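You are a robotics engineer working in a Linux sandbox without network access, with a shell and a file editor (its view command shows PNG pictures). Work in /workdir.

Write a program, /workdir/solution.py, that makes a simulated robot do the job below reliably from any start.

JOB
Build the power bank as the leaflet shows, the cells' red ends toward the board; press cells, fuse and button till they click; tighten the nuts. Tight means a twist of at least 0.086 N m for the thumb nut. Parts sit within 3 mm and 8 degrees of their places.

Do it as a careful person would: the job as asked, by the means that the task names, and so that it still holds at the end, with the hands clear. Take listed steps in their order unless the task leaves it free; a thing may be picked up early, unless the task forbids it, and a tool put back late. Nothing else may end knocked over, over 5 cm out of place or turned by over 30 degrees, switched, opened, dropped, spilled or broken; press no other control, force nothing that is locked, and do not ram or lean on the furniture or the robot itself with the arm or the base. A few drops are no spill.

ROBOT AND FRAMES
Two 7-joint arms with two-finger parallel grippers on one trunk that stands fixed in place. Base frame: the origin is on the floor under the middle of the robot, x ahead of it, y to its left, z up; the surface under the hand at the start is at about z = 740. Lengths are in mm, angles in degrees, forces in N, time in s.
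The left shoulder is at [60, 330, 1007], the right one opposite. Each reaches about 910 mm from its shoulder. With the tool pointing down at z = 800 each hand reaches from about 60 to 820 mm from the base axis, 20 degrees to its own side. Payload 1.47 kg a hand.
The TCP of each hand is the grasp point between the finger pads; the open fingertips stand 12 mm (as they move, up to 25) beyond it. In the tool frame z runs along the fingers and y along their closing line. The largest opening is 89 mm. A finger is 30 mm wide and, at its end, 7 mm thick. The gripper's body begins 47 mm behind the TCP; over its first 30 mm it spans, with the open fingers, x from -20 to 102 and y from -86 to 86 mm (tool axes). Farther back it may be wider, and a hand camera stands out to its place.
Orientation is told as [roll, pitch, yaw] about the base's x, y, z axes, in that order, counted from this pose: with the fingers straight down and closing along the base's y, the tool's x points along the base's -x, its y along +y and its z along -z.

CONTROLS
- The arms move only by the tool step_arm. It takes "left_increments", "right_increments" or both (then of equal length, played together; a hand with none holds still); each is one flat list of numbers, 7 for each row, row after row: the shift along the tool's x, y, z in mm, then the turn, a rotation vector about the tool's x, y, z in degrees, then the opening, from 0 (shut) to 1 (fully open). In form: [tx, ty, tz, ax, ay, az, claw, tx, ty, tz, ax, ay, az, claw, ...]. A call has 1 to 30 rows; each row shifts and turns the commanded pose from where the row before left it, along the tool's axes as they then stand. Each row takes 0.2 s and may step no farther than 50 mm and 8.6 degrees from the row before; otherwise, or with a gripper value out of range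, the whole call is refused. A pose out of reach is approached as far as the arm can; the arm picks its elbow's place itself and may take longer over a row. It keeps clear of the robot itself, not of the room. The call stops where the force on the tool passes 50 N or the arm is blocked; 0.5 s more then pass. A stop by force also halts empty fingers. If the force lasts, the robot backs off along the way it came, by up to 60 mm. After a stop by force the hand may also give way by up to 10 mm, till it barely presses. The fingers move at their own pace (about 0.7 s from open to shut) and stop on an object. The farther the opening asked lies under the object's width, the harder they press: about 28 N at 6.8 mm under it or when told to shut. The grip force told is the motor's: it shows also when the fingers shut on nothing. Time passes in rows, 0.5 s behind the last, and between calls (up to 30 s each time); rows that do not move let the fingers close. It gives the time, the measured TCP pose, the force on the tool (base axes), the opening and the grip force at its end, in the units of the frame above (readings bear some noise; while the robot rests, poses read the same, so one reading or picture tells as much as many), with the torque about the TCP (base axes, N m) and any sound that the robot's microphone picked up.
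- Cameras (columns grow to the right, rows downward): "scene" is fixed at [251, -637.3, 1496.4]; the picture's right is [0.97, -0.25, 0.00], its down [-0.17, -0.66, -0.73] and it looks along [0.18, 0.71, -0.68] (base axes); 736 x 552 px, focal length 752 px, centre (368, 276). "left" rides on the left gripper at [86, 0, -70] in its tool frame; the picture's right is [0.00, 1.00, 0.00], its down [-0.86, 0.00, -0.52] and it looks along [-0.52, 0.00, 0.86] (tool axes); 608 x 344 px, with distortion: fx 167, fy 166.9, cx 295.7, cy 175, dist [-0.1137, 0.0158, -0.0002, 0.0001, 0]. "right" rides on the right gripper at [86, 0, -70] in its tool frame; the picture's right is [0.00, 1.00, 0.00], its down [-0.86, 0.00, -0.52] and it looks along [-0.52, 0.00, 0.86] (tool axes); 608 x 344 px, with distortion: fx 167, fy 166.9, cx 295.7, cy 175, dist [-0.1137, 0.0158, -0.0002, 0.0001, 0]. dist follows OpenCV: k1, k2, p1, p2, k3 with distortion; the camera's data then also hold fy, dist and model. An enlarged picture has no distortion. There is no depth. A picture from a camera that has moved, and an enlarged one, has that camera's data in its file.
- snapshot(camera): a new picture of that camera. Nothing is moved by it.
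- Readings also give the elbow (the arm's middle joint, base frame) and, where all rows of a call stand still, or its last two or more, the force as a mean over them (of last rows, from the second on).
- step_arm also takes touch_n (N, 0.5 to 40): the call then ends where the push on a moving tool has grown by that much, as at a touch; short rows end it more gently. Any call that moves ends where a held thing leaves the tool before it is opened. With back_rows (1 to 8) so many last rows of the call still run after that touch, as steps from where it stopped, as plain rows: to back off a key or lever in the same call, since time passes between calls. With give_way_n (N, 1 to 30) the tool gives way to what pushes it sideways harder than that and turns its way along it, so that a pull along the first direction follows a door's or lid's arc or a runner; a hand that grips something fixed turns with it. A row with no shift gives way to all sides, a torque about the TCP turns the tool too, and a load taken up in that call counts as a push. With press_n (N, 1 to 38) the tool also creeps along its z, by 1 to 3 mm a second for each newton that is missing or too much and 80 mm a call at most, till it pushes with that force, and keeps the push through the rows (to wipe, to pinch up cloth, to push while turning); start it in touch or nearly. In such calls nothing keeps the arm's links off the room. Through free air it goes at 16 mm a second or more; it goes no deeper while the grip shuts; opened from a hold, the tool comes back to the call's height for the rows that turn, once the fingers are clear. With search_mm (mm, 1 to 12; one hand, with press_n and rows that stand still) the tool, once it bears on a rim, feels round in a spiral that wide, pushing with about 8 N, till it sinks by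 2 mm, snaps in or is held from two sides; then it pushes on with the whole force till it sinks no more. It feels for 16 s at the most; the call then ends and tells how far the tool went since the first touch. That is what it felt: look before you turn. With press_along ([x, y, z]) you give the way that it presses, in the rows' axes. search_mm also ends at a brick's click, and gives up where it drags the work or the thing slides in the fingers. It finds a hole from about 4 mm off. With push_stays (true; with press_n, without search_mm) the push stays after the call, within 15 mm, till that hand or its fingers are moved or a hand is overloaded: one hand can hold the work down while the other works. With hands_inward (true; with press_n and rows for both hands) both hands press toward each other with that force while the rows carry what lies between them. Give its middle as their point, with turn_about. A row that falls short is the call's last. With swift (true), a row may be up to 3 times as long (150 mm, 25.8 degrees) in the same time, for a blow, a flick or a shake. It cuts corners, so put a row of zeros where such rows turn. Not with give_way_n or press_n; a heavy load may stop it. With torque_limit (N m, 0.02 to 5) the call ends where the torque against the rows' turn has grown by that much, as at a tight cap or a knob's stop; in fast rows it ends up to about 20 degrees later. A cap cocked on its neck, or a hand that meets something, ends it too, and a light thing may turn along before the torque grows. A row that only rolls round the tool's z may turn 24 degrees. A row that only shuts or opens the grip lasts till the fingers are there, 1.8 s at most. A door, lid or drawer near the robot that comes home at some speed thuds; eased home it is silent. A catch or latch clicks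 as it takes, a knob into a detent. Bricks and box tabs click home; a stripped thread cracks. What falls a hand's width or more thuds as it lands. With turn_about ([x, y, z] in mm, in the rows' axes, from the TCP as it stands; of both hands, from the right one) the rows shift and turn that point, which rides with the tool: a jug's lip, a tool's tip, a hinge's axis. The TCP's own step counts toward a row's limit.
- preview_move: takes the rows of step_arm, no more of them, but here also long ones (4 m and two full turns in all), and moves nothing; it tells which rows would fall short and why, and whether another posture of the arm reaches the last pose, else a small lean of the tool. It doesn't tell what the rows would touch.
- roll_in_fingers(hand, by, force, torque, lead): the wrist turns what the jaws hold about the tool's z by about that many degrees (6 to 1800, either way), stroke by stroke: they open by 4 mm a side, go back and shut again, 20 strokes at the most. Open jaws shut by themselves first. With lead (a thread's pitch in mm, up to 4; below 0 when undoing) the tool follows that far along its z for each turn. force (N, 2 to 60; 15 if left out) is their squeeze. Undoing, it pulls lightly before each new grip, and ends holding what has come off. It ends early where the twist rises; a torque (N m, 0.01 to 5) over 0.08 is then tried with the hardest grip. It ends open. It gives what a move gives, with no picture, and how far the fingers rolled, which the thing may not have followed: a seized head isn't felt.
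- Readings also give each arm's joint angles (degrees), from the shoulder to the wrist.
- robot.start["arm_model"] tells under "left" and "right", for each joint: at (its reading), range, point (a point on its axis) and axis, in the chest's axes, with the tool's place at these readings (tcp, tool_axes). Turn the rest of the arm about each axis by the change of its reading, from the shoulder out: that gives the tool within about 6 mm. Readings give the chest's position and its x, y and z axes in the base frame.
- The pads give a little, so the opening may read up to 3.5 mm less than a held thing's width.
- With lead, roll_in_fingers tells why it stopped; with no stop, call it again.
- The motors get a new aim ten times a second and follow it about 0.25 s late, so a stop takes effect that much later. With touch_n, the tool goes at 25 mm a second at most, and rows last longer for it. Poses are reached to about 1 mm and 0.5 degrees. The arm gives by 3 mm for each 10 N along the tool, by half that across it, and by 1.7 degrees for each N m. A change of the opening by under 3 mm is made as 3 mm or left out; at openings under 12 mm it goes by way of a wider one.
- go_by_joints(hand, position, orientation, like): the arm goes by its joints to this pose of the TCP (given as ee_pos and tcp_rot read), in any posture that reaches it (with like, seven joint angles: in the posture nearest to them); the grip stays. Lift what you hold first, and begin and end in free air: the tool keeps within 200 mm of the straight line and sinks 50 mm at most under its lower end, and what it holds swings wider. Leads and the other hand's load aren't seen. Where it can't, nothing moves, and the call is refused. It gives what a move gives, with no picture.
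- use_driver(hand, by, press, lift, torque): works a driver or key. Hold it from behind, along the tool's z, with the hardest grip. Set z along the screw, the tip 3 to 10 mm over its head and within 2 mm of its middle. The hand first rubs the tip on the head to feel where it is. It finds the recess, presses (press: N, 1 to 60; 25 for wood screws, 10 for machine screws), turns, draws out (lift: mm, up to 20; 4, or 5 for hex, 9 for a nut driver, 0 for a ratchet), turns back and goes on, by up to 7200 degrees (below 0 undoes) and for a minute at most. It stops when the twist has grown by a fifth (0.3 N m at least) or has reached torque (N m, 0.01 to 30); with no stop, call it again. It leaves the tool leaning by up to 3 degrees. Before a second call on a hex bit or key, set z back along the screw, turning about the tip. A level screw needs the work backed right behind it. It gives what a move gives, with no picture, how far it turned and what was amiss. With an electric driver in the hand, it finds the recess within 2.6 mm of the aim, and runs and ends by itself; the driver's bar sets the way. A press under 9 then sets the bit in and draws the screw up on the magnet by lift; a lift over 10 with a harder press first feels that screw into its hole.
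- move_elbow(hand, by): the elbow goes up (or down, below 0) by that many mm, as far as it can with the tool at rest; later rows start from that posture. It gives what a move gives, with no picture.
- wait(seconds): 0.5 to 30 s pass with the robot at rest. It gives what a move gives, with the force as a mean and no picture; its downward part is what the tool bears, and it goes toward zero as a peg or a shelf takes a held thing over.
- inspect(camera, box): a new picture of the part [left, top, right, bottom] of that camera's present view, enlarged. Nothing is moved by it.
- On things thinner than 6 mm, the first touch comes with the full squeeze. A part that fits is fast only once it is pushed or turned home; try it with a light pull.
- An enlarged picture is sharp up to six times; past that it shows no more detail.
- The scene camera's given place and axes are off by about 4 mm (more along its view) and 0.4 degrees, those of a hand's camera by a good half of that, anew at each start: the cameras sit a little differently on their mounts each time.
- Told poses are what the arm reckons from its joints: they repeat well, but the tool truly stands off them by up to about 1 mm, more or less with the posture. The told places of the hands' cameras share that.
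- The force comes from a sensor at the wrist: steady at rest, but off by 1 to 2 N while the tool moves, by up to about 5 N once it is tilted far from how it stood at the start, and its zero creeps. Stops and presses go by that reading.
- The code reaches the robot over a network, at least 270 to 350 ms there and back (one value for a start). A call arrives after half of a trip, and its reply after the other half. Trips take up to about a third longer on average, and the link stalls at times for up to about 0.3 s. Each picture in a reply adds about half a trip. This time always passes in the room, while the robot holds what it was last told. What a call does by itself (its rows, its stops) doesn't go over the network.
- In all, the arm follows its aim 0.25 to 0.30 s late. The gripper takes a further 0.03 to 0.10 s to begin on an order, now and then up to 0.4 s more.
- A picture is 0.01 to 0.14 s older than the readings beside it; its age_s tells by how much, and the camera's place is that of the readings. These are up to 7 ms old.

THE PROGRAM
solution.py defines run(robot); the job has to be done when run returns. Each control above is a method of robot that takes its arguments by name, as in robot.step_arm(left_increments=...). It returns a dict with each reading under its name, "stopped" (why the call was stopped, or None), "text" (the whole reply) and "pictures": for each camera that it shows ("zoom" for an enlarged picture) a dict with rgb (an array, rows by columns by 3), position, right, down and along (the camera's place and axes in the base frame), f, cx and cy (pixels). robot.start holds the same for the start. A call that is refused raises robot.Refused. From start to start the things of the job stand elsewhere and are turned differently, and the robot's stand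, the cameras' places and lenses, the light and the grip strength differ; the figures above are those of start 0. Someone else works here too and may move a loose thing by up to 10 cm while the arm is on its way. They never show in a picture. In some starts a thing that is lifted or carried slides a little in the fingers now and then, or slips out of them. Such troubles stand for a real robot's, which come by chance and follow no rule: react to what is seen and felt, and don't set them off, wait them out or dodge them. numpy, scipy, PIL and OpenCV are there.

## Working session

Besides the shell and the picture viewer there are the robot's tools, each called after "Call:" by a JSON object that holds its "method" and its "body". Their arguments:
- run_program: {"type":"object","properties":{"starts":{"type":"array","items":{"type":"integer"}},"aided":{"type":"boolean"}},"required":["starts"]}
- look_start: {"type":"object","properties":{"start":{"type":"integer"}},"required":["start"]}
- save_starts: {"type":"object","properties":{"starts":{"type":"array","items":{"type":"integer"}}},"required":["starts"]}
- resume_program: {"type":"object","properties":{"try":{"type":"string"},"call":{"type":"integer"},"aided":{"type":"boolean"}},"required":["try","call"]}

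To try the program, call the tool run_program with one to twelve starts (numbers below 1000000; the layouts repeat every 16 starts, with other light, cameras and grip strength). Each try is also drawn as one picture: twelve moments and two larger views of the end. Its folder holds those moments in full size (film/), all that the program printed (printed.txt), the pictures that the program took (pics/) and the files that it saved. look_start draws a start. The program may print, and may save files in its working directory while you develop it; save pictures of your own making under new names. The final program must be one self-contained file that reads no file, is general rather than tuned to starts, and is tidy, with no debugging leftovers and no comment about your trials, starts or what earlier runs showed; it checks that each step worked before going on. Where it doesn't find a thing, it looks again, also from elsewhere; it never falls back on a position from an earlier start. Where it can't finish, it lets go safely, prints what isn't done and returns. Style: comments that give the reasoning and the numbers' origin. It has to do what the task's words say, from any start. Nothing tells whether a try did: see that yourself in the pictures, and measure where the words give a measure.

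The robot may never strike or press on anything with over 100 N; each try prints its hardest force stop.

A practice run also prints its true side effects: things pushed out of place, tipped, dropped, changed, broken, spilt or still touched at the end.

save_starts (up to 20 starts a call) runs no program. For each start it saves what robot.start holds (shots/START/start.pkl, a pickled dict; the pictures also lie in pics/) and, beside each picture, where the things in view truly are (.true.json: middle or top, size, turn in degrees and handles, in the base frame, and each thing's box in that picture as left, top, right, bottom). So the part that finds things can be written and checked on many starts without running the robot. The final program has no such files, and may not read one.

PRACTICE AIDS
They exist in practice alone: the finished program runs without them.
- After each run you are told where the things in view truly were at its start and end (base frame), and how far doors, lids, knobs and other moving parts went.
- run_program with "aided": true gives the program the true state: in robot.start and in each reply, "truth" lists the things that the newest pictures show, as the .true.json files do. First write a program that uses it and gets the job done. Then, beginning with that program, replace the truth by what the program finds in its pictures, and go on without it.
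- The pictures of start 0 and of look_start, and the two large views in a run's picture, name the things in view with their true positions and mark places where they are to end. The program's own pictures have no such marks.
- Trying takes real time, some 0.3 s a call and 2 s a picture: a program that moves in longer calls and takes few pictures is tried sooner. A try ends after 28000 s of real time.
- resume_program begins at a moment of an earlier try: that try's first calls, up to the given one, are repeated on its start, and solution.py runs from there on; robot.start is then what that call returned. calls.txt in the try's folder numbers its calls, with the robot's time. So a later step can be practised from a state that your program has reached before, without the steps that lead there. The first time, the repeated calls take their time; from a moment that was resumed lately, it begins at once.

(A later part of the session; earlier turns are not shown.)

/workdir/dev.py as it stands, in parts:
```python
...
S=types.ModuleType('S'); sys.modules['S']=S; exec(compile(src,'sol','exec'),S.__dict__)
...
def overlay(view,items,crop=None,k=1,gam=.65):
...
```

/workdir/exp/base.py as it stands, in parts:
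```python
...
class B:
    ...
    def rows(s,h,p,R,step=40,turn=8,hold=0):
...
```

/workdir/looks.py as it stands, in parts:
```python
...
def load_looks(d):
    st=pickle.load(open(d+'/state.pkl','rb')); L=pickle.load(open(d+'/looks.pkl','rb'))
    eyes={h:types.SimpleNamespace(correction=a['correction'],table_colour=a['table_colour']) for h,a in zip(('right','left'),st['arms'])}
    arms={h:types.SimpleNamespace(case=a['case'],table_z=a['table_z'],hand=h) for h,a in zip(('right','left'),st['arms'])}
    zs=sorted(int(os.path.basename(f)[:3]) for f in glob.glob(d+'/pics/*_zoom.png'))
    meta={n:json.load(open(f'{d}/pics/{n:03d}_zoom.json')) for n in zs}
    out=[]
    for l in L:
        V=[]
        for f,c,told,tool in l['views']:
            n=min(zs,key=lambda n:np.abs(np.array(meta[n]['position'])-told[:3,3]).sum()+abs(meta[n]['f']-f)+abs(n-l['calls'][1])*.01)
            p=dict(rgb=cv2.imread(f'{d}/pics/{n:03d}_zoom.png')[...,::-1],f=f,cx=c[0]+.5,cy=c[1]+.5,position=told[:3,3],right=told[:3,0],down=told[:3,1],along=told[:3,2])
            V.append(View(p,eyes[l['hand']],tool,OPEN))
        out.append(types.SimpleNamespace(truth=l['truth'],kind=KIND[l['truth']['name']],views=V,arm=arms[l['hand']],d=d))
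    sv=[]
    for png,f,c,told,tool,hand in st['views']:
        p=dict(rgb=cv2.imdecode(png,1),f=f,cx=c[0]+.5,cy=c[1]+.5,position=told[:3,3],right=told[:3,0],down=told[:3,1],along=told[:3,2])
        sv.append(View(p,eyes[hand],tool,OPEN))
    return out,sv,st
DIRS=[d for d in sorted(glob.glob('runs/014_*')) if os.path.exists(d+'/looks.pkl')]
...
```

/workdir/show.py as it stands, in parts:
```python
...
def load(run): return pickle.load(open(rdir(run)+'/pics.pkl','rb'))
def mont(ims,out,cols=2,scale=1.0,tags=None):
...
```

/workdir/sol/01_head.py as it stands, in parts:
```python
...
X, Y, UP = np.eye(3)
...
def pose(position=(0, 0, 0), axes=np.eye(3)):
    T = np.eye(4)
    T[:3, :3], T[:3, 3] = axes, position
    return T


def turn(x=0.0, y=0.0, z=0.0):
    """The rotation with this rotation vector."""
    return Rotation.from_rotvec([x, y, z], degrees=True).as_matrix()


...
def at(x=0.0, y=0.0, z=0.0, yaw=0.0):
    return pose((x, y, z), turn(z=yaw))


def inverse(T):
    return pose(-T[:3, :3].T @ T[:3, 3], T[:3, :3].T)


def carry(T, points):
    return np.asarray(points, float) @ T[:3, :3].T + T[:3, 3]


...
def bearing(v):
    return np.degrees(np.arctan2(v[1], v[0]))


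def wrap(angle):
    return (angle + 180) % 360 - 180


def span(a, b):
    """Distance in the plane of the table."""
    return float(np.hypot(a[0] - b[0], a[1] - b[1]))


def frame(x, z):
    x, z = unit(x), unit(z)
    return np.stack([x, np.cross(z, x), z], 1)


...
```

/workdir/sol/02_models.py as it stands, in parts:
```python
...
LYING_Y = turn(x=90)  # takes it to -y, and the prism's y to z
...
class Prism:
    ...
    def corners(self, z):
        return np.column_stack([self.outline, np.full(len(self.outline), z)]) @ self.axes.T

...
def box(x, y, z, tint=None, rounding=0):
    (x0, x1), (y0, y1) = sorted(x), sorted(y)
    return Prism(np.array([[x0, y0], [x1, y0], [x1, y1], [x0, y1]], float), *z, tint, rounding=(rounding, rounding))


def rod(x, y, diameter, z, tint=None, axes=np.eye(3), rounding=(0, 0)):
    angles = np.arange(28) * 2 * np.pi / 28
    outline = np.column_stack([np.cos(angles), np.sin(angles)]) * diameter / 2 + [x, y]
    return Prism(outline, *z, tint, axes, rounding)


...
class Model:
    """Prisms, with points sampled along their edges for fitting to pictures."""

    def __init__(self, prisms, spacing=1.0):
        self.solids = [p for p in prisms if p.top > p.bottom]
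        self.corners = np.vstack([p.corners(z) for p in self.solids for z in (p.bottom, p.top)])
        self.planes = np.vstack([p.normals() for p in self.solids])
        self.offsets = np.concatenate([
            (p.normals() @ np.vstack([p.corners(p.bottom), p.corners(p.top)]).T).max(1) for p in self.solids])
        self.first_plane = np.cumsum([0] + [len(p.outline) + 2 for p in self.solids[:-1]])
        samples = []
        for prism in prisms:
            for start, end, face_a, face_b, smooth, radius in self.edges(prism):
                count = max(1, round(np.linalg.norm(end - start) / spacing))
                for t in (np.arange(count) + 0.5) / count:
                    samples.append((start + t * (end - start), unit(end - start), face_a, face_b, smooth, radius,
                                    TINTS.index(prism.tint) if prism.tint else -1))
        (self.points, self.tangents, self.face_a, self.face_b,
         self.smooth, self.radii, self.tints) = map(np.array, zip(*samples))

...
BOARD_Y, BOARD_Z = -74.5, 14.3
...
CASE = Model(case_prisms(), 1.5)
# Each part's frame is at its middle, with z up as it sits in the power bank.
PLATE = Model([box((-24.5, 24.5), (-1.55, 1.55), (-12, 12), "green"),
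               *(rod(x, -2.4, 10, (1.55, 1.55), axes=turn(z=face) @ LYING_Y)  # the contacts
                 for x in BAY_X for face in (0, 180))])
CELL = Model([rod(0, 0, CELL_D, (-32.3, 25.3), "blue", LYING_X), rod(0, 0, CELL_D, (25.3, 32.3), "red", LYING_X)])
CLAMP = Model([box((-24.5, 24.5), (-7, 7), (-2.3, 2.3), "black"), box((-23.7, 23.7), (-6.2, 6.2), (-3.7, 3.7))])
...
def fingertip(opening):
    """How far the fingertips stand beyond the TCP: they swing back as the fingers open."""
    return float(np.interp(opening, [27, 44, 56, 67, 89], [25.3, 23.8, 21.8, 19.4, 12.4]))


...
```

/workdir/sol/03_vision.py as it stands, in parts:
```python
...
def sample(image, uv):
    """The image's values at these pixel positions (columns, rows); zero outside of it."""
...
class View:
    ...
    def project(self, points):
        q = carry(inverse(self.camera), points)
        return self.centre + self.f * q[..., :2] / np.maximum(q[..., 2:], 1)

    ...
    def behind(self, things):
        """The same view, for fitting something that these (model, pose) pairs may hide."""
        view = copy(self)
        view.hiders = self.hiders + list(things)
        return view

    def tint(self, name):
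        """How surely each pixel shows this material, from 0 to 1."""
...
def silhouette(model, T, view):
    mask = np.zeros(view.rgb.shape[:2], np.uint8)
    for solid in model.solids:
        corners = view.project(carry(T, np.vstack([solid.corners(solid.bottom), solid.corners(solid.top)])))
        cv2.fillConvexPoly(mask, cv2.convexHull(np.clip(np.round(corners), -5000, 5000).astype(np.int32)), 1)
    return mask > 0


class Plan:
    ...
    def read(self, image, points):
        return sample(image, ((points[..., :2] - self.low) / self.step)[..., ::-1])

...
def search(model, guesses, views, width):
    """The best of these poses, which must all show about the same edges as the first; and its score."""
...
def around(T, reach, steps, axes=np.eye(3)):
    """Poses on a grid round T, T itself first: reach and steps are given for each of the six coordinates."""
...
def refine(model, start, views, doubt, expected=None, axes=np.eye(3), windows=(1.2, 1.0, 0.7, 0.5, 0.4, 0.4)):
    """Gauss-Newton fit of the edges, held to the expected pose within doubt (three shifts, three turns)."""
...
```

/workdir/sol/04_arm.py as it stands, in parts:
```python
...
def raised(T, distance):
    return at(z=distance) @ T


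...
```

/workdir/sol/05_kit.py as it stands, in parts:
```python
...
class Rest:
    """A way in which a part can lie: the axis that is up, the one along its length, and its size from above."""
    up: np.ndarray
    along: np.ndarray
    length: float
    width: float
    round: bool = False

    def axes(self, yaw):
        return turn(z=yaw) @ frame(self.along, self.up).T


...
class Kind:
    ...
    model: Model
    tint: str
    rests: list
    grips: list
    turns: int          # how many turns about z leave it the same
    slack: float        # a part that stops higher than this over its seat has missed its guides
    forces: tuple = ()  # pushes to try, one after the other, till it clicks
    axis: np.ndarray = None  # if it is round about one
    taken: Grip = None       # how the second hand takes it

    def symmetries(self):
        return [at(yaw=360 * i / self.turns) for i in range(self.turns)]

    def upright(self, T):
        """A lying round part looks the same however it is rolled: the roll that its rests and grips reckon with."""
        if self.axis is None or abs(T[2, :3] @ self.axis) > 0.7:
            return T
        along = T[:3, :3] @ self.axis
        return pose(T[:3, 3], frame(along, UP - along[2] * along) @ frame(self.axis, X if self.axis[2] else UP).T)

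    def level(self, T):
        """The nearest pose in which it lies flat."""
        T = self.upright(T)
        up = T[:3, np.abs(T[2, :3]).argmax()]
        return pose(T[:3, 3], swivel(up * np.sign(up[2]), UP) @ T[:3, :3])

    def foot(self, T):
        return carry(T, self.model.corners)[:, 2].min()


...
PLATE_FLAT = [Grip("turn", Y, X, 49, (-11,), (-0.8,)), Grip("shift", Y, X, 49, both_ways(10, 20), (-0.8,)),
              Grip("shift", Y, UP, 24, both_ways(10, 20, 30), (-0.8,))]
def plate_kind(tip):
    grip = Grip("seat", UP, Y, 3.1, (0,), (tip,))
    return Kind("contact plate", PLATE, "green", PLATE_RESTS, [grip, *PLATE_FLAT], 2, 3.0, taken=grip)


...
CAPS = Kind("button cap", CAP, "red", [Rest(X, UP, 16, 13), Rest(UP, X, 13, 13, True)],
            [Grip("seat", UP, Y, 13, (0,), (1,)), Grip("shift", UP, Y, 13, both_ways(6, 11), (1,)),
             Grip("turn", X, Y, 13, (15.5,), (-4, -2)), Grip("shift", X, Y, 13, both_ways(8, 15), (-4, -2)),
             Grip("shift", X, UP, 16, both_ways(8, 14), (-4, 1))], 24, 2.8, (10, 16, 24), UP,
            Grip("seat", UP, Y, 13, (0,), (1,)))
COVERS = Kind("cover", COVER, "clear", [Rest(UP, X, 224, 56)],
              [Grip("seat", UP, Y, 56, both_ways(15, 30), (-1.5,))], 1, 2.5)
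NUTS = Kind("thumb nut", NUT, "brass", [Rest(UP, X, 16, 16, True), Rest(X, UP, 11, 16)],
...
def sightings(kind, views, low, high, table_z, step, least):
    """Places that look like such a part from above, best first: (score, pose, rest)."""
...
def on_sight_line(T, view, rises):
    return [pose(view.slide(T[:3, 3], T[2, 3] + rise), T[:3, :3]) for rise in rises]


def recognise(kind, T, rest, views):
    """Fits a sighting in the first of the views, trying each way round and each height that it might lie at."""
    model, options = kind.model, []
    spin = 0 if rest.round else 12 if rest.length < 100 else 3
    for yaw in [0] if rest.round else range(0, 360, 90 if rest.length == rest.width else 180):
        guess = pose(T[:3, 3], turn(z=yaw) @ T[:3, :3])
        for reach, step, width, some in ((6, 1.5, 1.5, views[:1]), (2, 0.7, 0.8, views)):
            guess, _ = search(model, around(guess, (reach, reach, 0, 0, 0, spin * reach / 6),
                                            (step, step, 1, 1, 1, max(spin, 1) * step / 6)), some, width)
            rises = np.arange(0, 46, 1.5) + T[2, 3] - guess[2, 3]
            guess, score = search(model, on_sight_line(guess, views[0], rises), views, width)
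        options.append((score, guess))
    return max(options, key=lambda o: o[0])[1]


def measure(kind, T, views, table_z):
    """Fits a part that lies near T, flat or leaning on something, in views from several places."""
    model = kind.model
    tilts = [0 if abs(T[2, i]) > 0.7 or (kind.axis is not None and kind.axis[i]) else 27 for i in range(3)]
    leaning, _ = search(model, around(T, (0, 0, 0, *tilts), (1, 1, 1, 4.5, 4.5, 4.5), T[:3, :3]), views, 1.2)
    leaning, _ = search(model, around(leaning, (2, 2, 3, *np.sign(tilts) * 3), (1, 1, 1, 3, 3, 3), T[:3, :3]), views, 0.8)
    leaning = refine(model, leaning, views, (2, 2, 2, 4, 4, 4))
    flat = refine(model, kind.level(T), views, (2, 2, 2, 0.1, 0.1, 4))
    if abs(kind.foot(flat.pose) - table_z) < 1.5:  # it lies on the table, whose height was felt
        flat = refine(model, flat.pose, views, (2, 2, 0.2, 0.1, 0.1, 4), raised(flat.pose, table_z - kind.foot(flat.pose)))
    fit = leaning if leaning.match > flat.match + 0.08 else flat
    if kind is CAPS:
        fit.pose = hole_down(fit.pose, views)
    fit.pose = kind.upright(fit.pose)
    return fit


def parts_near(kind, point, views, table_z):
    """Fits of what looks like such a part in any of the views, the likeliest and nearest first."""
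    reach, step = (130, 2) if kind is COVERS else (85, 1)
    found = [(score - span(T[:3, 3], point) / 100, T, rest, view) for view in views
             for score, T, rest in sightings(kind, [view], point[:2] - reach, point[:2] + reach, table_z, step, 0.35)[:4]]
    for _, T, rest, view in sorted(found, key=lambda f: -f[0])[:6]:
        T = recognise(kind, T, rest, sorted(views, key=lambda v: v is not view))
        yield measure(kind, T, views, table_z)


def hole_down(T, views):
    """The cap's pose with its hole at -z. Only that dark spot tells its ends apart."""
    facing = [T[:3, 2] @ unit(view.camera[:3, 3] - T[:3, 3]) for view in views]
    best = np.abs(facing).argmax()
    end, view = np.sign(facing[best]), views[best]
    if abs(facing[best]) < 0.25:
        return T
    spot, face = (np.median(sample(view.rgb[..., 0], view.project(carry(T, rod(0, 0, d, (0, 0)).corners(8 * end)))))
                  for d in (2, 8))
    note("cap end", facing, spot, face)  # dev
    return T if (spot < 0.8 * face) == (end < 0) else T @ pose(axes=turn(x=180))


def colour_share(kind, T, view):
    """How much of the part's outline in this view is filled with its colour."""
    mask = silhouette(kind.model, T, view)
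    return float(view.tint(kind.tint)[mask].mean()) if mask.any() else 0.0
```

Call:
{"method": "resume_program", "body": {"try": "runs/014_start17", "call": 35}}

```text
start 17: the program ran to its end; ended at 153 s after 28 calls; force stops 0; side effects: none; picture: runs/017_start17/film.png
truly, at the start (base frame, mm): contact plate middle [428.0, -15.0, 755.0], turned -90.0 degrees; contact plate middle [428.0, -55.0, 755.0], turned -90.0 degrees; contact plate middle [428.0, -95.0, 755.0], turned -90.0 degrees; cell clamp middle [468.0, -259.0, 744.0], turned 123.0 degrees; cell clamp middle [355.0, -194.0, 744.0], turned 7.0 degrees; circuit board middle [747.0, -258.0, 750.0], turned 26.0 degrees; clear cover middle [673.0, -95.0, 756.0], turned -90.0 degrees; blue cell middle [693.0, 92.0, 749.0], turned 99.0 degrees; blue cell middle [490.0, -55.0, 749.0], turned 80.0 degrees; blue cell middle [530.0, 53.0, 751.0], turned -154.0 degrees; blue cell middle [384.0, 110.0, 749.0], turned -78.0 degrees; orange fuse middle [630.0, -92.0, 743.0], turned 87.0 degrees; red button cap middle [550.0, -305.0, 746.0], turned -113.0 degrees; thumb nut middle [649.0, -225.0, 745.0], turned 90.0 degrees; thumb nut middle [620.0, -340.0, 745.0], turned -78.0 degrees; thumb nut middle [355.0, 0.0, 745.0], turned -25.0 degrees
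truly, at the end (base frame, mm): contact plate middle [428.0, -15.0, 755.0], turned -90.0 degrees; contact plate middle [428.0, -55.0, 755.0], turned -90.0 degrees; contact plate middle [428.0, -95.0, 755.0], turned -90.0 degrees; cell clamp middle [468.0, -259.0, 744.0], turned 123.0 degrees; cell clamp middle [355.0, -194.0, 744.0], turned 7.0 degrees; circuit board middle [747.0, -258.0, 750.0], turned 26.0 degrees; clear cover middle [673.0, -95.0, 756.0], turned -90.0 degrees; blue cell middle [693.0, 92.0, 749.0], turned 99.0 degrees; blue cell middle [490.0, -55.0, 749.0], turned 80.0 degrees; blue cell middle [530.0, 53.0, 751.0], turned -154.0 degrees; blue cell middle [384.0, 110.0, 749.0], turned -78.0 degrees; orange fuse middle [630.0, -92.0, 743.0], turned 87.0 degrees; red button cap middle [550.0, -305.0, 746.0], turned -113.0 degrees; thumb nut middle [649.0, -225.0, 745.0], turned 90.0 degrees; thumb nut middle [620.0, -340.0, 745.0], turned -78.0 degrees; thumb nut middle [355.0, 0.0, 745.0], turned -25.0 degrees
0 0.0 24.5 25.3
13 12.7 25.2 25.3
19 18.7 25.4 25.3
26 25.9 25.3 25.3
33 32.9 24.8 24.779411764705884
44 43.9 23.7 23.808823529411764
56 55.9 22.1 21.816666666666666
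67 66.7 19.6 19.465454545454545
0 0.0 24.4 25.3
```

```bash
cd /workdir && python3 - <<'EOF'
s=open('sol/02_models.py').read()
s=s.replace("[27, 44, 56, 67, 89], [25.3, 23.8, 21.8, 19.4, 12.4]","[0, 13, 26, 44, 56, 67, 89], [24.5, 25.2, 25.3, 23.7, 22.0, 19.5, 12.4]")
s=s.replace('''    """Prisms, with points sampled along their edges for fitting to pictures."""

    def __init__(self, prisms, spacing=1.0):''','''    """Prisms, with points sampled along their edges (those above z = lowest) for fitting to pictures."""

    def __init__(self, prisms, spacing=1.0, lowest=-np.inf):''')
s=s.replace("map(np.array, zip(*samples))","map(np.array, zip(*(s for s in samples if s[0][2] > lowest)))")
s=s.replace('''PLATE = Model([box((-24.5, 24.5), (-1.55, 1.55), (-12, 12), "green"),
               *(rod(x, -2.4, 10, (1.55, 1.55), axes=turn(z=face) @ LYING_Y)  # the contacts
                 for x in BAY_X for face in (0, 180))])
''','''PLATE_PRISMS = [box((-24.5, 24.5), (-1.55, 1.55), (-12, 12), "green"),
                *(rod(x, -2.4, 10, (1.55, 1.55), axes=turn(z=face) @ LYING_Y) for x in BAY_X for face in (0, 180))]
PLATE, SLOTTED_PLATE = Model(PLATE_PRISMS), Model(PLATE_PRISMS, lowest=-1)  # a slot hides the lower half
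''')
open('sol/02_models.py','w').write(s)

s=open('sol/05_kit.py').read()
s=s.replace('''    def symmetries(self):''','''    def shown(self, T):
        """The model of what can be seen of it when it is left to itself at T."""
        return SLOTTED_PLATE if self.model is PLATE and T[2, 2] > 0.9 else self.model

    def symmetries(self):''')
a=s.index('def recognise('); b=s.index('def hole_down(')
new='''def recognise(kind, T, rest, views):
    """Fits a sighting in the first of the views, trying each way round and each height that it might lie at."""
    model, options = kind.shown(T), []
    spin = 0 if rest.round else 12 if rest.length < 100 else 3
    along = frame(T[:3, :3] @ rest.along, UP)
    for yaw in [0] if rest.round else range(0, 360, 90 if rest.length == rest.width else 180):
        guess = pose(T[:3, 3], turn(z=yaw) @ T[:3, :3])
        for reach, step, width, some in ((6, 1.5, 1.5, views[:1]), (2, 0.7, 0.8, views)):
            guess, _ = search(model, around(guess, (reach + rest.length / 25, reach, 0, 0, 0, spin * reach / 6),
                                            (step, step, 1, 1, 1, max(spin, 1) * step / 6), along), some, width)
            rises = np.arange(0, 46, 1.5) + T[2, 3] - guess[2, 3]
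            guess, score = search(model, on_sight_line(guess, views[0], rises), views, width)
        options.append((score, guess))
    return max(options, key=lambda o: o[0])[1]


def measure(kind, T, views, table_z):
    """Fits a part that lies near T, flat or leaning on something, in views from several places."""
    model = kind.shown(T)
    tilts = [0 if abs(T[2, i]) > 0.7 or (kind.axis is not None and kind.axis[i]) else 27 for i in range(3)]
    leaning, _ = search(model, around(T, (0, 0, 0, *tilts), (1, 1, 1, 4.5, 4.5, 4.5), T[:3, :3]), views, 1.2)
    leaning, _ = search(model, around(leaning, (2, 2, 3, *np.sign(tilts) * 3), (1, 1, 1, 3, 3, 3), T[:3, :3]), views, 0.8)
    leaning = refine(model, leaning, views, (2, 2, 2, 4, 4, 4))
    flat = refine(model, kind.level(T), views, (2, 2, 2, 0.1, 0.1, 4))
    if abs(kind.foot(flat.pose) - table_z) < 1.5:  # it lies on the table, whose height was felt
        flat = refine(model, flat.pose, views, (2, 2, 0.2, 0.1, 0.1, 4), raised(flat.pose, table_z - kind.foot(flat.pose)))
    fit = leaning if leaning.match > flat.match + 0.08 else flat
    if kind is CAPS:
        fit.pose = hole_down(fit.pose, views)
    fit.pose = kind.upright(fit.pose)
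    return fit


def parts_near(kind, point, views, table_z):
    """Fits of what looks like such a part in any of the views, the likeliest and nearest first."""
    reach, step = (130, 2) if kind is COVERS else (85, 1)
    found = [(score - span(T[:3, 3], point) / 100, T, rest, view) for view in views
             for score, T, rest in sightings(kind, [view], point[:2] - reach, point[:2] + reach, table_z, step, 0.35)[:6]]
    found.sort(key=lambda f: -f[0])
    for _ in range(4):
        same = [span(f[1][:3, 3], found[0][1][:3, 3]) < 10 for f in found]
        rivals = {id(rest): (T, rest, view) for (_, T, rest, view), near in zip(found[::-1], same[::-1]) if near}
        found = [f for f, near in zip(found, same) if not near]
        fits = [measure(kind, recognise(kind, T, rest, sorted(views, key=lambda v: v is not view)), views, table_z)
                for T, rest, view in rivals.values()]
        if fits:
            yield max(fits, key=lambda fit: fit.match)


'''
s=s[:a]+new+s[b:]
s=s.replace('''def colour_share(kind, T, view):
    """How much of the part's outline in this view is filled with its colour."""
    mask = silhouette(kind.model, T, view)
    return float(view.tint(kind.tint)[mask].mean()) if mask.any() else 0.0
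''','''def colour_share(kind, T, views):
    """How much of the part's outline is filled with its colour, in the view with the least glare."""
    masks = [silhouette(kind.model, T, view) for view in views]
    return max(float(view.tint(kind.tint)[mask].sum()) / max(mask.sum(), 1) for view, mask in zip(views, masks))
''')
open('sol/05_kit.py','w').write(s)
s=open('looks.py').read()
s=s.replace("case=a['case'],table_z=a['table_z']","case=raised(a['case'],.8),table_z=a['table_z']+.8").replace("position=told[:3,3],","position=told[:3,3]+[0,0,.8],")
open('looks.py','w').write(s)
EOF
cat > t12.py <<'EOF'
from looks import *
import multiprocessing as mp
def work(d):
    L,sv,st=load_looks(d); T=json.load(open(d+'/truth.json')); rows=[]
    for i,l in enumerate(L):
        if l.kind.name not in sys.argv[1].split(',') and sys.argv[1]!='all': continue
        k=l.kind; V=[v.behind([(CASE,l.arm.case)]) for v in l.views]; t0=time.time()
        f=next(parts_near(k,np.array(l.truth['centre']),V,l.arm.table_z),None)
        if f is None: rows.append((d,i,k.name,'none')); continue
        sh=round(colour_share(k,f.pose,V),2)
        e=f.pose[:3,3]-l.truth['centre']; up=np.degrees(np.arccos(np.abs(f.pose[2,:3]).max()))
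        rows.append((d[-7:],i,k.name,e,round(f.match,2),sh,'tilt',round(up),l.truth['tilt'],'yaw',round(wrap(bearing(f.pose[:3,2 if k is CAPS else 0])-l.truth['yaw'])),round(time.time()-t0,1)))
    return rows
if __name__=='__main__':
    with mp.Pool(2) as p: R=sum(p.map(work,DIRS),[])
    for r in sorted(R,key=lambda r:r[2]): print(*r)
EOF
export OPENBLAS_NUM_THREADS=1; time python3 t12.py "contact plate,cover,button cap"
```

```text
start17 1 button cap [-0.76  0.97  0.41] 0.49 0.92 tilt 0 90 yaw 0 1.3
start19 3 button cap [0.28 1.28 1.14] 0.62 0.92 tilt 3 90 yaw 1 1.5
start22 3 button cap [ 0.49 -0.41  0.15] 0.72 0.96 tilt 0 90 yaw 0 1.5
start26 3 button cap [-0.45 -0.01 -0.13] 0.56 0.93 tilt 0 90 yaw 0 1.5
start28 5 button cap [-0.19  0.03  0.48] 0.48 0.94 tilt 0 90 yaw -180 1.3
start29 4 button cap [-1.34  1.11  0.81] 0.76 0.93 tilt 0 90 yaw 0 1.5
start31 4 button cap [0.32 0.3  0.37] 0.6 0.95 tilt 0 90 yaw -180 1.5
start17 6 contact plate [0.25 0.37 0.35] 0.82 0.62 tilt 0 0 yaw -90 3.1
start17 9 contact plate [0.42 0.66 2.49] 0.69 0.59 tilt 0 0 yaw 90 3.1
start17 11 contact plate [-0.54  0.61 -0.68] 0.83 0.76 tilt 0 0 yaw 90 2.9
start19 7 contact plate [0.54 0.54 0.  ] 0.77 0.74 tilt 0 0 yaw 90 3.0
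start19 9 contact plate [0.58 0.47 1.05] 0.8 0.76 tilt 0 0 yaw 90 2.6
start19 11 contact plate [2.28 0.58 5.67] 0.75 0.73 tilt 0 0 yaw 90 2.0
start22 6 contact plate [ 0.6  -0.23 -3.39] 0.34 0.59 tilt 0 0 yaw 90 2.7
start22 9 contact plate [ 0.47 -0.18 -3.53] 0.35 0.72 tilt 0 0 yaw 90 3.0
start22 10 contact plate [ 0.97 -0.48  0.31] 0.82 0.78 tilt 0 0 yaw 90 3.0
start26 8 contact plate [-0.23  0.07 -0.64] 0.85 0.84 tilt 0 0 yaw 90 3.1
start26 10 contact plate [ 0.24  0.07 -0.4 ] 0.87 0.84 tilt 0 0 yaw 90 3.5
start26 12 contact plate [-0.87 -0.07 -3.55] 0.2 0.85 tilt 0 0 yaw 90 2.7
start28 7 contact plate [0.09 0.84 0.11] 0.89 0.77 tilt 0 0 yaw 90 2.6
start28 10 contact plate [ 0.03  0.98 -0.6 ] 0.88 0.79 tilt 0 0 yaw 90 3.9
start28 11 contact plate [0.13 0.6  0.22] 0.81 0.7 tilt 0 0 yaw 90 2.9
start29 5 contact plate [-0.74  0.73 -0.75] 0.89 0.64 tilt 0 0 yaw 90 3.0
start29 9 contact plate [-1.21  1.11 -0.4 ] 0.82 0.74 tilt 0 0 yaw 90 2.9
start29 12 contact plate [-1.38  1.06 -0.39] 0.82 0.81 tilt 0 0 yaw 90 2.7
start31 8 contact plate [ 0.77  0.43 -1.14] 0.78 0.61 tilt 0 0 yaw 90 2.7
start31 11 contact plate [ 0.41  0.46 -1.09] 0.83 0.85 tilt 0 0 yaw -90 2.5
start31 12 contact plate [ 0.34  0.45 -3.45] 0.28 0.82 tilt 0 0 yaw 90 2.8
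start17 7 cover [-0.43  0.93  0.51] 0.49 0.85 tilt 0 0 yaw -180 4.1
start19 8 cover [0.08 1.79 0.54] 0.64 0.82 tilt 0 0 yaw 0 3.9
start22 7 cover [ 0.26 -0.15 -0.19] 0.75 0.86 tilt 0 0 yaw 0 3.3
start26 9 cover [0.38 0.23 0.13] 0.77 0.83 tilt 0 0 yaw 0 4.2
start28 8 cover [ 0.17  1.85 -1.42] 0.65 0.84 tilt 0 0 yaw 0 4.2
start29 6 cover [-0.94  1.72  0.62] 0.71 0.85 tilt 0 0 yaw 0 3.7
start31 9 cover [-0.01  0.29 -0.05] 0.7 0.86 tilt 0 0 yaw 0 4.0
real	1m1.205s
user	1m40.141s
sys	0m4.667s
```

```bash
cd /workdir && cat > t14.py <<'EOF'
from looks import *
ims=[];tags=[]
S.note=lambda *a,**k:print(*a)
for d in DIRS:
    L,sv,st=load_looks(d); l=[l for l in L if l.kind is CAPS][0]; k=l.kind
    V=[v.behind([(CASE,l.arm.case)]) for v in l.views]
    f=next(parts_near(k,np.array(l.truth['centre']),V,l.arm.table_z))
    print(d,f.pose[:3,3]-l.truth['centre'],f.match,l.truth['yaw'],bearing(f.pose[:3,2]))
    for v in V:
        im=overlay(v,[],crop=(f.pose[:3,3],130),k=4).copy()
        u=np.round((v.project(carry(f.pose,(0,0,-8)))-v.project(f.pose[:3,3]))*4+130).astype(int); cv2.circle(im,tuple(int(x) for x in u),2,(0,255,255))
        ims.append(im); tags.append(d[-2:])
mont(ims,'pics/m.png',6,1,tags)
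EOF
export OPENBLAS_NUM_THREADS=1; python3 t14.py
```

```text
cap end [np.float64(0.9998416418805813), np.float64(0.8833712450831658)] 198.14014 169.2041
cap end [np.float64(0.03145328233120591), np.float64(0.3574258718625834)] 81.61133 82.21289
runs/014_start17 [-0.76  0.97  0.41] 0.487386857291972 -113.0 -112.71555468797833
cap end [np.float64(0.9998640928501997), np.float64(0.9015848612954712)] 156.10156 134.77246
cap end [np.float64(-0.03963863413061176), np.float64(0.2596310678607733)] 63.441406 63.445312
runs/014_start19 [0.28 1.28 1.14] 0.6176021192756571 -107.0 -106.36688044551133
cap end [np.float64(0.9992313830866888), np.float64(0.9090810817134998)] 158.03711 138.9956
cap end [np.float64(-0.028279947903531354), np.float64(0.4110868540580188)] 55.15625 55.53076
runs/014_start22 [ 0.49 -0.41  0.15] 0.7157396065280816 16.0 15.653919336505663
cap end [np.float64(0.9818270957042812), np.float64(0.8433165618235439)] 123.53125 103.14014
cap end [np.float64(0.003849193600200979), np.float64(0.2715671316686442)] 23.449707 34.003906
runs/014_start26 [-0.45 -0.01 -0.13] 0.5602918946594319 143.0 143.15372999577264
cap end [np.float64(0.9738398896034673), np.float64(0.9613583911097301)] 156.5625 158.07715
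runs/014_start28 [-0.19  0.03  0.48] 0.47664814281469264 179.0 -0.9193078391756021
cap end [np.float64(0.9992358759488623), np.float64(0.8901187291306214)] 130.50977 115.799805
cap end [np.float64(0.01661833444552655), np.float64(0.38547295604636594)] 39.447266 38.195312
runs/014_start29 [-1.34  1.11  0.81] 0.7601635711424171 -104.0 -104.05033375664648
cap end [np.float64(0.9990616553029773), np.float64(0.8847092232789802)] 141.57617 125.77881
runs/014_start31 [0.32 0.3  0.37] 0.6032667750281671 -26.0 154.21135992016326
```

View /workdir/pics/m.png

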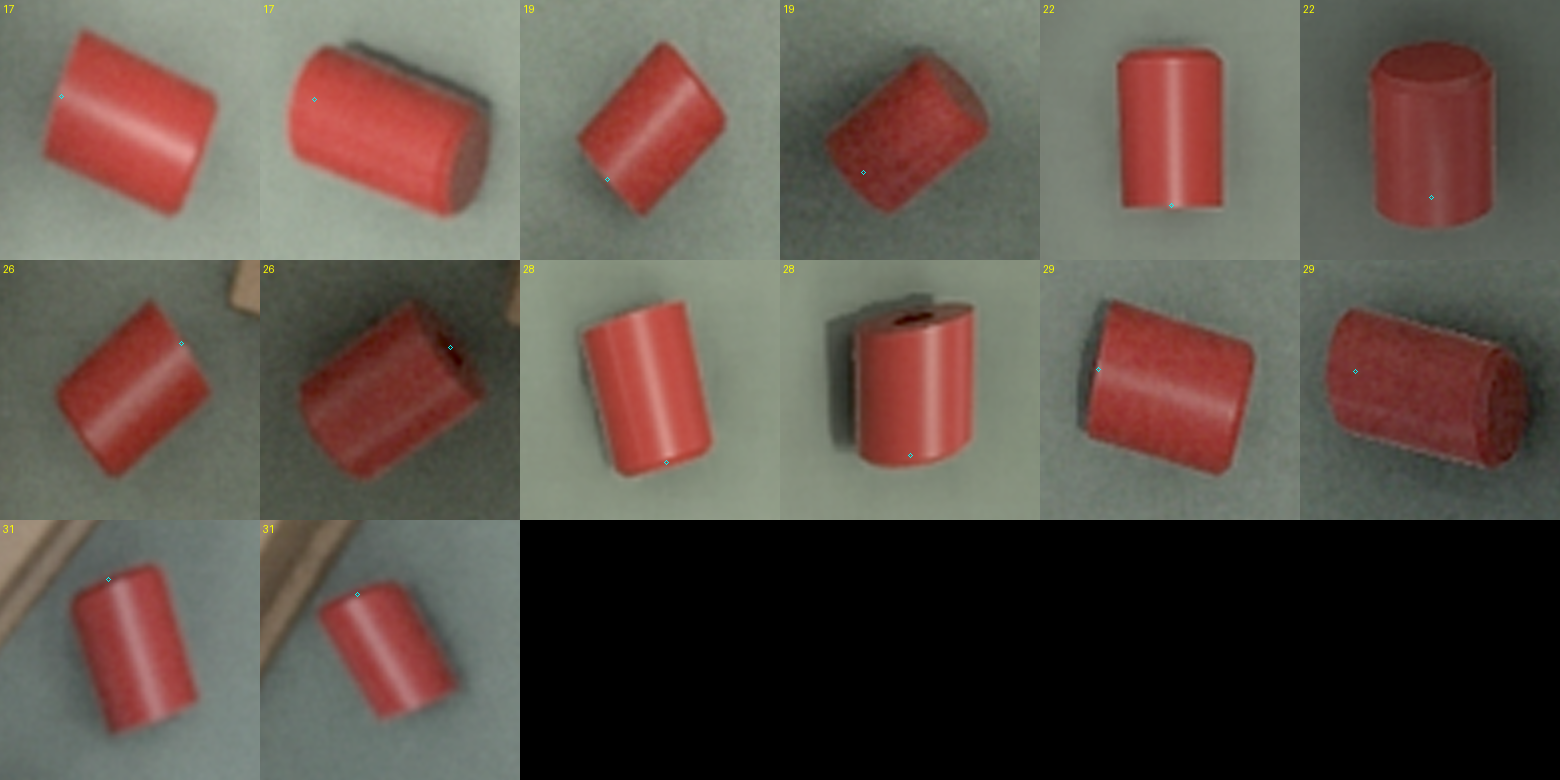

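```bash
cd /workdir && python3 - <<'EOF'
s=open('sol/05_kit.py').read()
s=s.replace('''    round: bool = False

    def axes(self, yaw):''','''    round: bool = False

    def axes(self, yaw):''')
s=s.replace('''    taken: Grip = None       # how the second hand takes it
''','''    taken: Grip = None       # how the second hand takes it
    stand: float = 0.0       # how high over the table its stand holds it upright
''')
s=s.replace("[grip, *PLATE_FLAT], 2, 3.0, taken=grip)","[grip, *PLATE_FLAT], 2, 3.0, taken=grip, stand=3.0)")
s=s.replace("(-1.5,))], 1, 2.5)","(-1.5,))], 1, 2.5, stand=14.0)")
old=s[s.index("    flat = refine(model, kind.level(T), views"):s.index("    fit.pose = kind.upright(fit.pose)")]
new='''    flat = refine(model, kind.level(T), views, (2, 2, 2, 0.1, 0.1, 4))
    fits = [(leaning.match - 0.08, leaning), (flat.match, flat)]
    # Most likely it lies on the table, whose height was felt, or on its stand.
    sink = kind.foot(flat.pose) - table_z - (kind.stand if T[2, 2] > 0.9 else 0)
    if abs(sink) < 10:
        lying, = on_sight_line(flat.pose, views[0], [-sink])
        lying, _ = search(model, around(lying, (1.5, 1.5, 0, 0, 0, 0), (0.5,) * 6), views, 0.6)
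        lying = refine(model, lying, views, (2, 2, 0.25, 0.1, 0.1, 4))
        fits.append((lying.match + 0.1, lying))
    fit = max(fits, key=lambda f: f[0])[1]
    fit.pose = hole_down(fit.pose, views) if kind is CAPS else hole_ahead(fit.pose, views) if kind is COVERS else fit.pose
'''
s=s.replace(old,new)
s=s.replace('''def colour_share(''','''def hole_ahead(T, views):
    """The cover's pose with the button's hole at +x: there its tint is missing in every view."""
    def tinted(P):
        ring = carry(P, rod(-BOARD_Y, 0, 8, (0, 0)).corners(0))
        return max(sample(view.tint("clear"), view.project(ring)).mean() for view in views)
    return min((T, T @ at(yaw=180)), key=tinted)


def colour_share(''')
open('sol/05_kit.py','w').write(s)
EOF
export OPENBLAS_NUM_THREADS=1; time python3 t12.py "contact plate,cover,thumb nut,cell" | cut -c1-100
```

```text
start17 10 cell [-1.08 -0.45 -0.03] 0.37 0.76 tilt 0 0 yaw 0 2.5
start17 13 cell [-0.24  1.62 -1.55] 0.41 0.82 tilt 0 24 yaw 1 2.5
start17 14 cell [-0.2  -1.36  0.5 ] 0.69 0.81 tilt 0 0 yaw -1 1.9
start17 15 cell [0.1  1.32 0.16] 0.69 0.79 tilt 0 0 yaw 0 2.1
start19 4 cell [-0.32  0.34 -0.34] 0.54 0.79 tilt 0 0 yaw 0 1.9
start19 12 cell [ 0.07 -0.69 -0.22] 0.69 0.82 tilt 0 0 yaw 0 2.4
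start19 13 cell [-1.51  0.5   0.3 ] 0.56 0.82 tilt 0 0 yaw 0 2.0
start19 14 cell [-0.82  0.85 -0.49] 0.63 0.83 tilt 0 162 yaw 0 2.4
start22 8 cell [ 0.27 -1.27 -0.25] 0.76 0.77 tilt 0 32 yaw 0 2.3
start22 13 cell [ 0.51 -1.33 -0.37] 0.74 0.79 tilt 0 0 yaw 0 2.1
start22 14 cell [-0.53 -0.56  0.14] 0.67 0.78 tilt 0 0 yaw 0 2.2
start22 15 cell [ 2.04 -0.48  0.28] 0.61 0.86 tilt 0 0 yaw 0 1.8
start26 6 cell [-0.34  0.72 -0.17] 0.58 0.77 tilt 0 0 yaw 0 2.4
start26 7 cell [0.48 1.62 0.15] 0.74 0.78 tilt 0 0 yaw 0 2.0
start26 14 cell [ 0.44  1.12 -0.19] 0.66 0.82 tilt 0 0 yaw 0 2.3
start26 15 cell [ 0.97  0.95 -0.73] 0.63 0.86 tilt 7 13 yaw 1 2.4
start28 2 cell [ 0.78  1.67 -0.5 ] 0.76 0.75 tilt 0 0 yaw 0 2.3
start28 12 cell [ 0.43  1.29 -0.03] 0.64 0.8 tilt 0 0 yaw 1 1.9
start28 13 cell [ 0.27  1.46 -3.21] 0.42 0.87 tilt 0 5 yaw 0 1.7
start28 15 cell [ 0.72  1.69 -0.21] 0.73 0.83 tilt 0 0 yaw 0 2.1
start29 10 cell [-0.83  2.87  0.41] 0.61 0.82 tilt 0 0 yaw 0 2.3
start29 11 cell [-0.64 -0.8  -0.25] 0.67 0.79 tilt 0 0 yaw 0 2.0
start29 14 cell [-1.71 -0.52 -0.33] 0.64 0.78 tilt 0 0 yaw 0 2.5
start29 15 cell [0.55 2.1  0.1 ] 0.66 0.83 tilt 0 0 yaw 0 2.4
start31 10 cell [-0.11  1.28 -0.82] 0.67 0.84 tilt 0 0 yaw 0 2.1
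start31 13 cell [-0.61 -1.14 -0.52] 0.6 0.78 tilt 0 0 yaw 1 2.1
start31 14 cell [ 0.34  1.29 -0.07] 0.62 0.79 tilt 0 9 yaw 0 1.9
start31 15 cell [-1.07 -0.51 -0.54] 0.57 0.8 tilt 0 0 yaw 0 2.2
start17 6 contact plate [0.23 0.39 0.25] 0.82 0.62 tilt 0 0 yaw -90 3.0
start17 9 contact plate [0.42 0.66 2.49] 0.69 0.59 tilt 0 0 yaw 90 3.1
start17 11 contact plate [-0.59  0.67 -0.48] 0.82 0.77 tilt 0 0 yaw 90 3.3
start19 7 contact plate [0.54 0.54 0.  ] 0.77 0.74 tilt 0 0 yaw 90 3.0
start19 9 contact plate [0.48 0.54 0.76] 0.78 0.79 tilt 0 0 yaw 90 2.3
start19 11 contact plate [2.28 0.58 5.67] 0.75 0.73 tilt 0 0 yaw 90 2.9
start22 6 contact plate [ 0.64 -0.21 -0.22] 0.9 0.57 tilt 0 0 yaw 90 2.5
start22 9 contact plate [ 0.48 -0.24 -0.52] 0.9 0.68 tilt 0 0 yaw 90 3.1
start22 10 contact plate [ 0.68 -0.35 -0.3 ] 0.8 0.79 tilt 0 0 yaw 90 3.4
start26 8 contact plate [-0.17  0.1  -0.43] 0.85 0.8 tilt 0 0 yaw 90 2.3
start26 10 contact plate [ 0.24  0.06 -0.37] 0.87 0.84 tilt 0 0 yaw 90 3.6
start26 12 contact plate [-0.75 -0.06 -0.78] 0.83 0.79 tilt 0 0 yaw 90 3.1
start28 7 contact plate [ 0.11  0.88 -0.01] 0.88 0.74 tilt 0 0 yaw 90 3.0
start28 10 contact plate [ 0.02  0.95 -0.5 ] 0.87 0.79 tilt 0 0 yaw 90 4.4
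start28 11 contact plate [ 0.19  0.52 -0.05] 0.76 0.76 tilt 0 0 yaw 90 3.1
start29 5 contact plate [-0.74  0.73 -0.75] 0.89 0.64 tilt 0 0 yaw 90 3.0
start29 9 contact plate [-1.16  1.17 -0.09] 0.81 0.72 tilt 0 0 yaw 90 3.1
start29 12 contact plate [-1.32  1.13 -0.07] 0.79 0.82 tilt 0 0 yaw 90 2.6
start31 8 contact plate [ 0.73  0.48 -0.92] 0.76 0.61 tilt 0 0 yaw 90 2.4
start31 11 contact plate [ 0.36  0.5  -0.86] 0.82 0.84 tilt 0 0 yaw -90 2.1
start31 12 contact plate [ 0.35  0.4  -0.01] 0.8 0.81 tilt 0 0 yaw 90 2.7
start17 7 cover [-0.43  0.93  0.48] 0.49 0.85 tilt 0 0 yaw 0 4.4
start19 8 cover [0.08 1.76 0.59] 0.64 0.82 tilt 0 0 yaw 0 4.4
start22 7 cover [ 0.28 -0.15 -0.06] 0.75 0.86 tilt 0 0 yaw 0 3.5
start26 9 cover [0.38 0.22 0.16] 0.77 0.83 tilt 0 0 yaw 0 4.2
start28 8 cover [ 0.25  0.88 -0.05] 0.68 0.84 tilt 0 0 yaw 0 4.6
start29 6 cover [-0.93  1.72  0.74] 0.72 0.85 tilt 0 0 yaw 0 4.5
start31 9 cover [-0.01  0.31  0.  ] 0.7 0.86 tilt 0 0 yaw 0 3.5
start17 0 thumb nut [-0.87  0.17  0.61] 0.49 0.99 tilt 0 0 yaw 78 2.0
start17 4 thumb nut [-0.6   0.59  0.65] 0.67 0.95 tilt 0 0 yaw -88 2.0
start17 12 thumb nut [-1.02  0.15  0.42] 0.59 0.99 tilt 0 0 yaw 24 1.8
start19 1 thumb nut [ 0.43 -0.02  0.64] 0.62 0.94 tilt 0 0 yaw -11 1.6
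start19 6 thumb nut [0.77 0.79 0.87] 0.76 0.98 tilt 0 0 yaw 142 1.6
start19 10 thumb nut [-0.28 -0.17  1.14] 0.76 0.97 tilt 0 0 yaw 156 1.7
start22 1 thumb nut [ 0.45 -0.42  0.32] 0.82 0.95 tilt 0 0 yaw -170 2.1
start22 2 thumb nut [ 0.48 -0.24  0.12] 0.83 0.97 tilt 0 0 yaw 75 1.7
start22 11 thumb nut [ 0.77 -0.51  0.79] 0.6 0.98 tilt 0 0 yaw -19 2.2
start26 4 thumb nut [-0.84 -0.1   0.03] 0.68 0.98 tilt 0 0 yaw -35 1.8
start26 5 thumb nut [-0.11 -0.07  0.05] 0.82 0.97 tilt 0 0 yaw -174 1.6
start26 11 thumb nut [ 0.   -0.27  0.15] 0.65 0.99 tilt 0 0 yaw 44 1.9
start28 3 thumb nut [0.77 0.97 0.29] 0.84 0.95 tilt 0 0 yaw -164 2.0
start28 6 thumb nut [-0.25  0.77  0.25] 0.67 0.94 tilt 0 0 yaw -123 2.0
start28 14 thumb nut [1.05 0.46 0.19] 0.85 0.96 tilt 0 0 yaw 150 1.5
start29 0 thumb nut [-0.27  1.34  0.57] 0.72 0.98 tilt 0 0 yaw -170 1.5
start29 2 thumb nut [-1.23  1.21  0.37] 0.79 0.97 tilt 0 0 yaw 155 1.8
start29 3 thumb nut [-0.13  0.19  0.73] 0.84 0.97 tilt 0 0 yaw -43 1.9
start31 3 thumb nut [-0.06 -0.5   0.34] 0.62 0.99 tilt 0 0 yaw 69 1.5
start31 5 thumb nut [-0.02  0.94  0.39] 0.63 0.98 tilt 0 0 yaw -28 1.7
start31 7 thumb nut [0.5  0.45 0.41] 0.56 0.99 tilt 0 0 yaw 92 1.5
real	1m51.241s
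user	3m3.574s
sys	0m5.473s
```

```bash
cd /workdir && cat > t15.py <<'EOF'
from looks import *
ims=[];tags=[]
for a in sys.argv[1:]:
    s,i=a.split(':'); L,sv,st=load_looks(f'runs/014_start{s}'); l=L[int(i)]; k=l.kind
    V=[v.behind([(CASE,l.arm.case)]) for v in l.views]
    f=next(parts_near(k,np.array(l.truth['centre']),V,l.arm.table_z))
    print(a,carry(inverse(f.pose),l.truth['centre']),f.match)
    for v in V:
        for e in (-32,32):
            ims.append(overlay(v,[(k.model,f.pose)],crop=(carry(f.pose,(e,0,0)),110),k=5)); tags.append(a)
mont(ims,'pics/m.png',8,1,tags)
EOF
export OPENBLAS_NUM_THREADS=1; python3 t15.py 17:10 17:14 22:8 26:7 28:2 29:10 31:13 19:12
```

```text
17:10 [ 0.62 -0.99  0.03] 0.3693480748480679
17:14 [ 1.32 -0.4  -0.5 ] 0.6861125395823573
22:8 [0.97 0.86 0.25] 0.7596659730819517
26:7 [ 1.68 -0.17 -0.15] 0.7387981698829189
28:2 [ 1.66 -0.79  0.5 ] 0.7577677845919301
29:10 [ 2.5   1.63 -0.42] 0.607508232064028
31:13 [1.28 0.19 0.52] 0.6010100559891645
19:12 [ 0.12 -0.68  0.22] 0.6859710460354186
```

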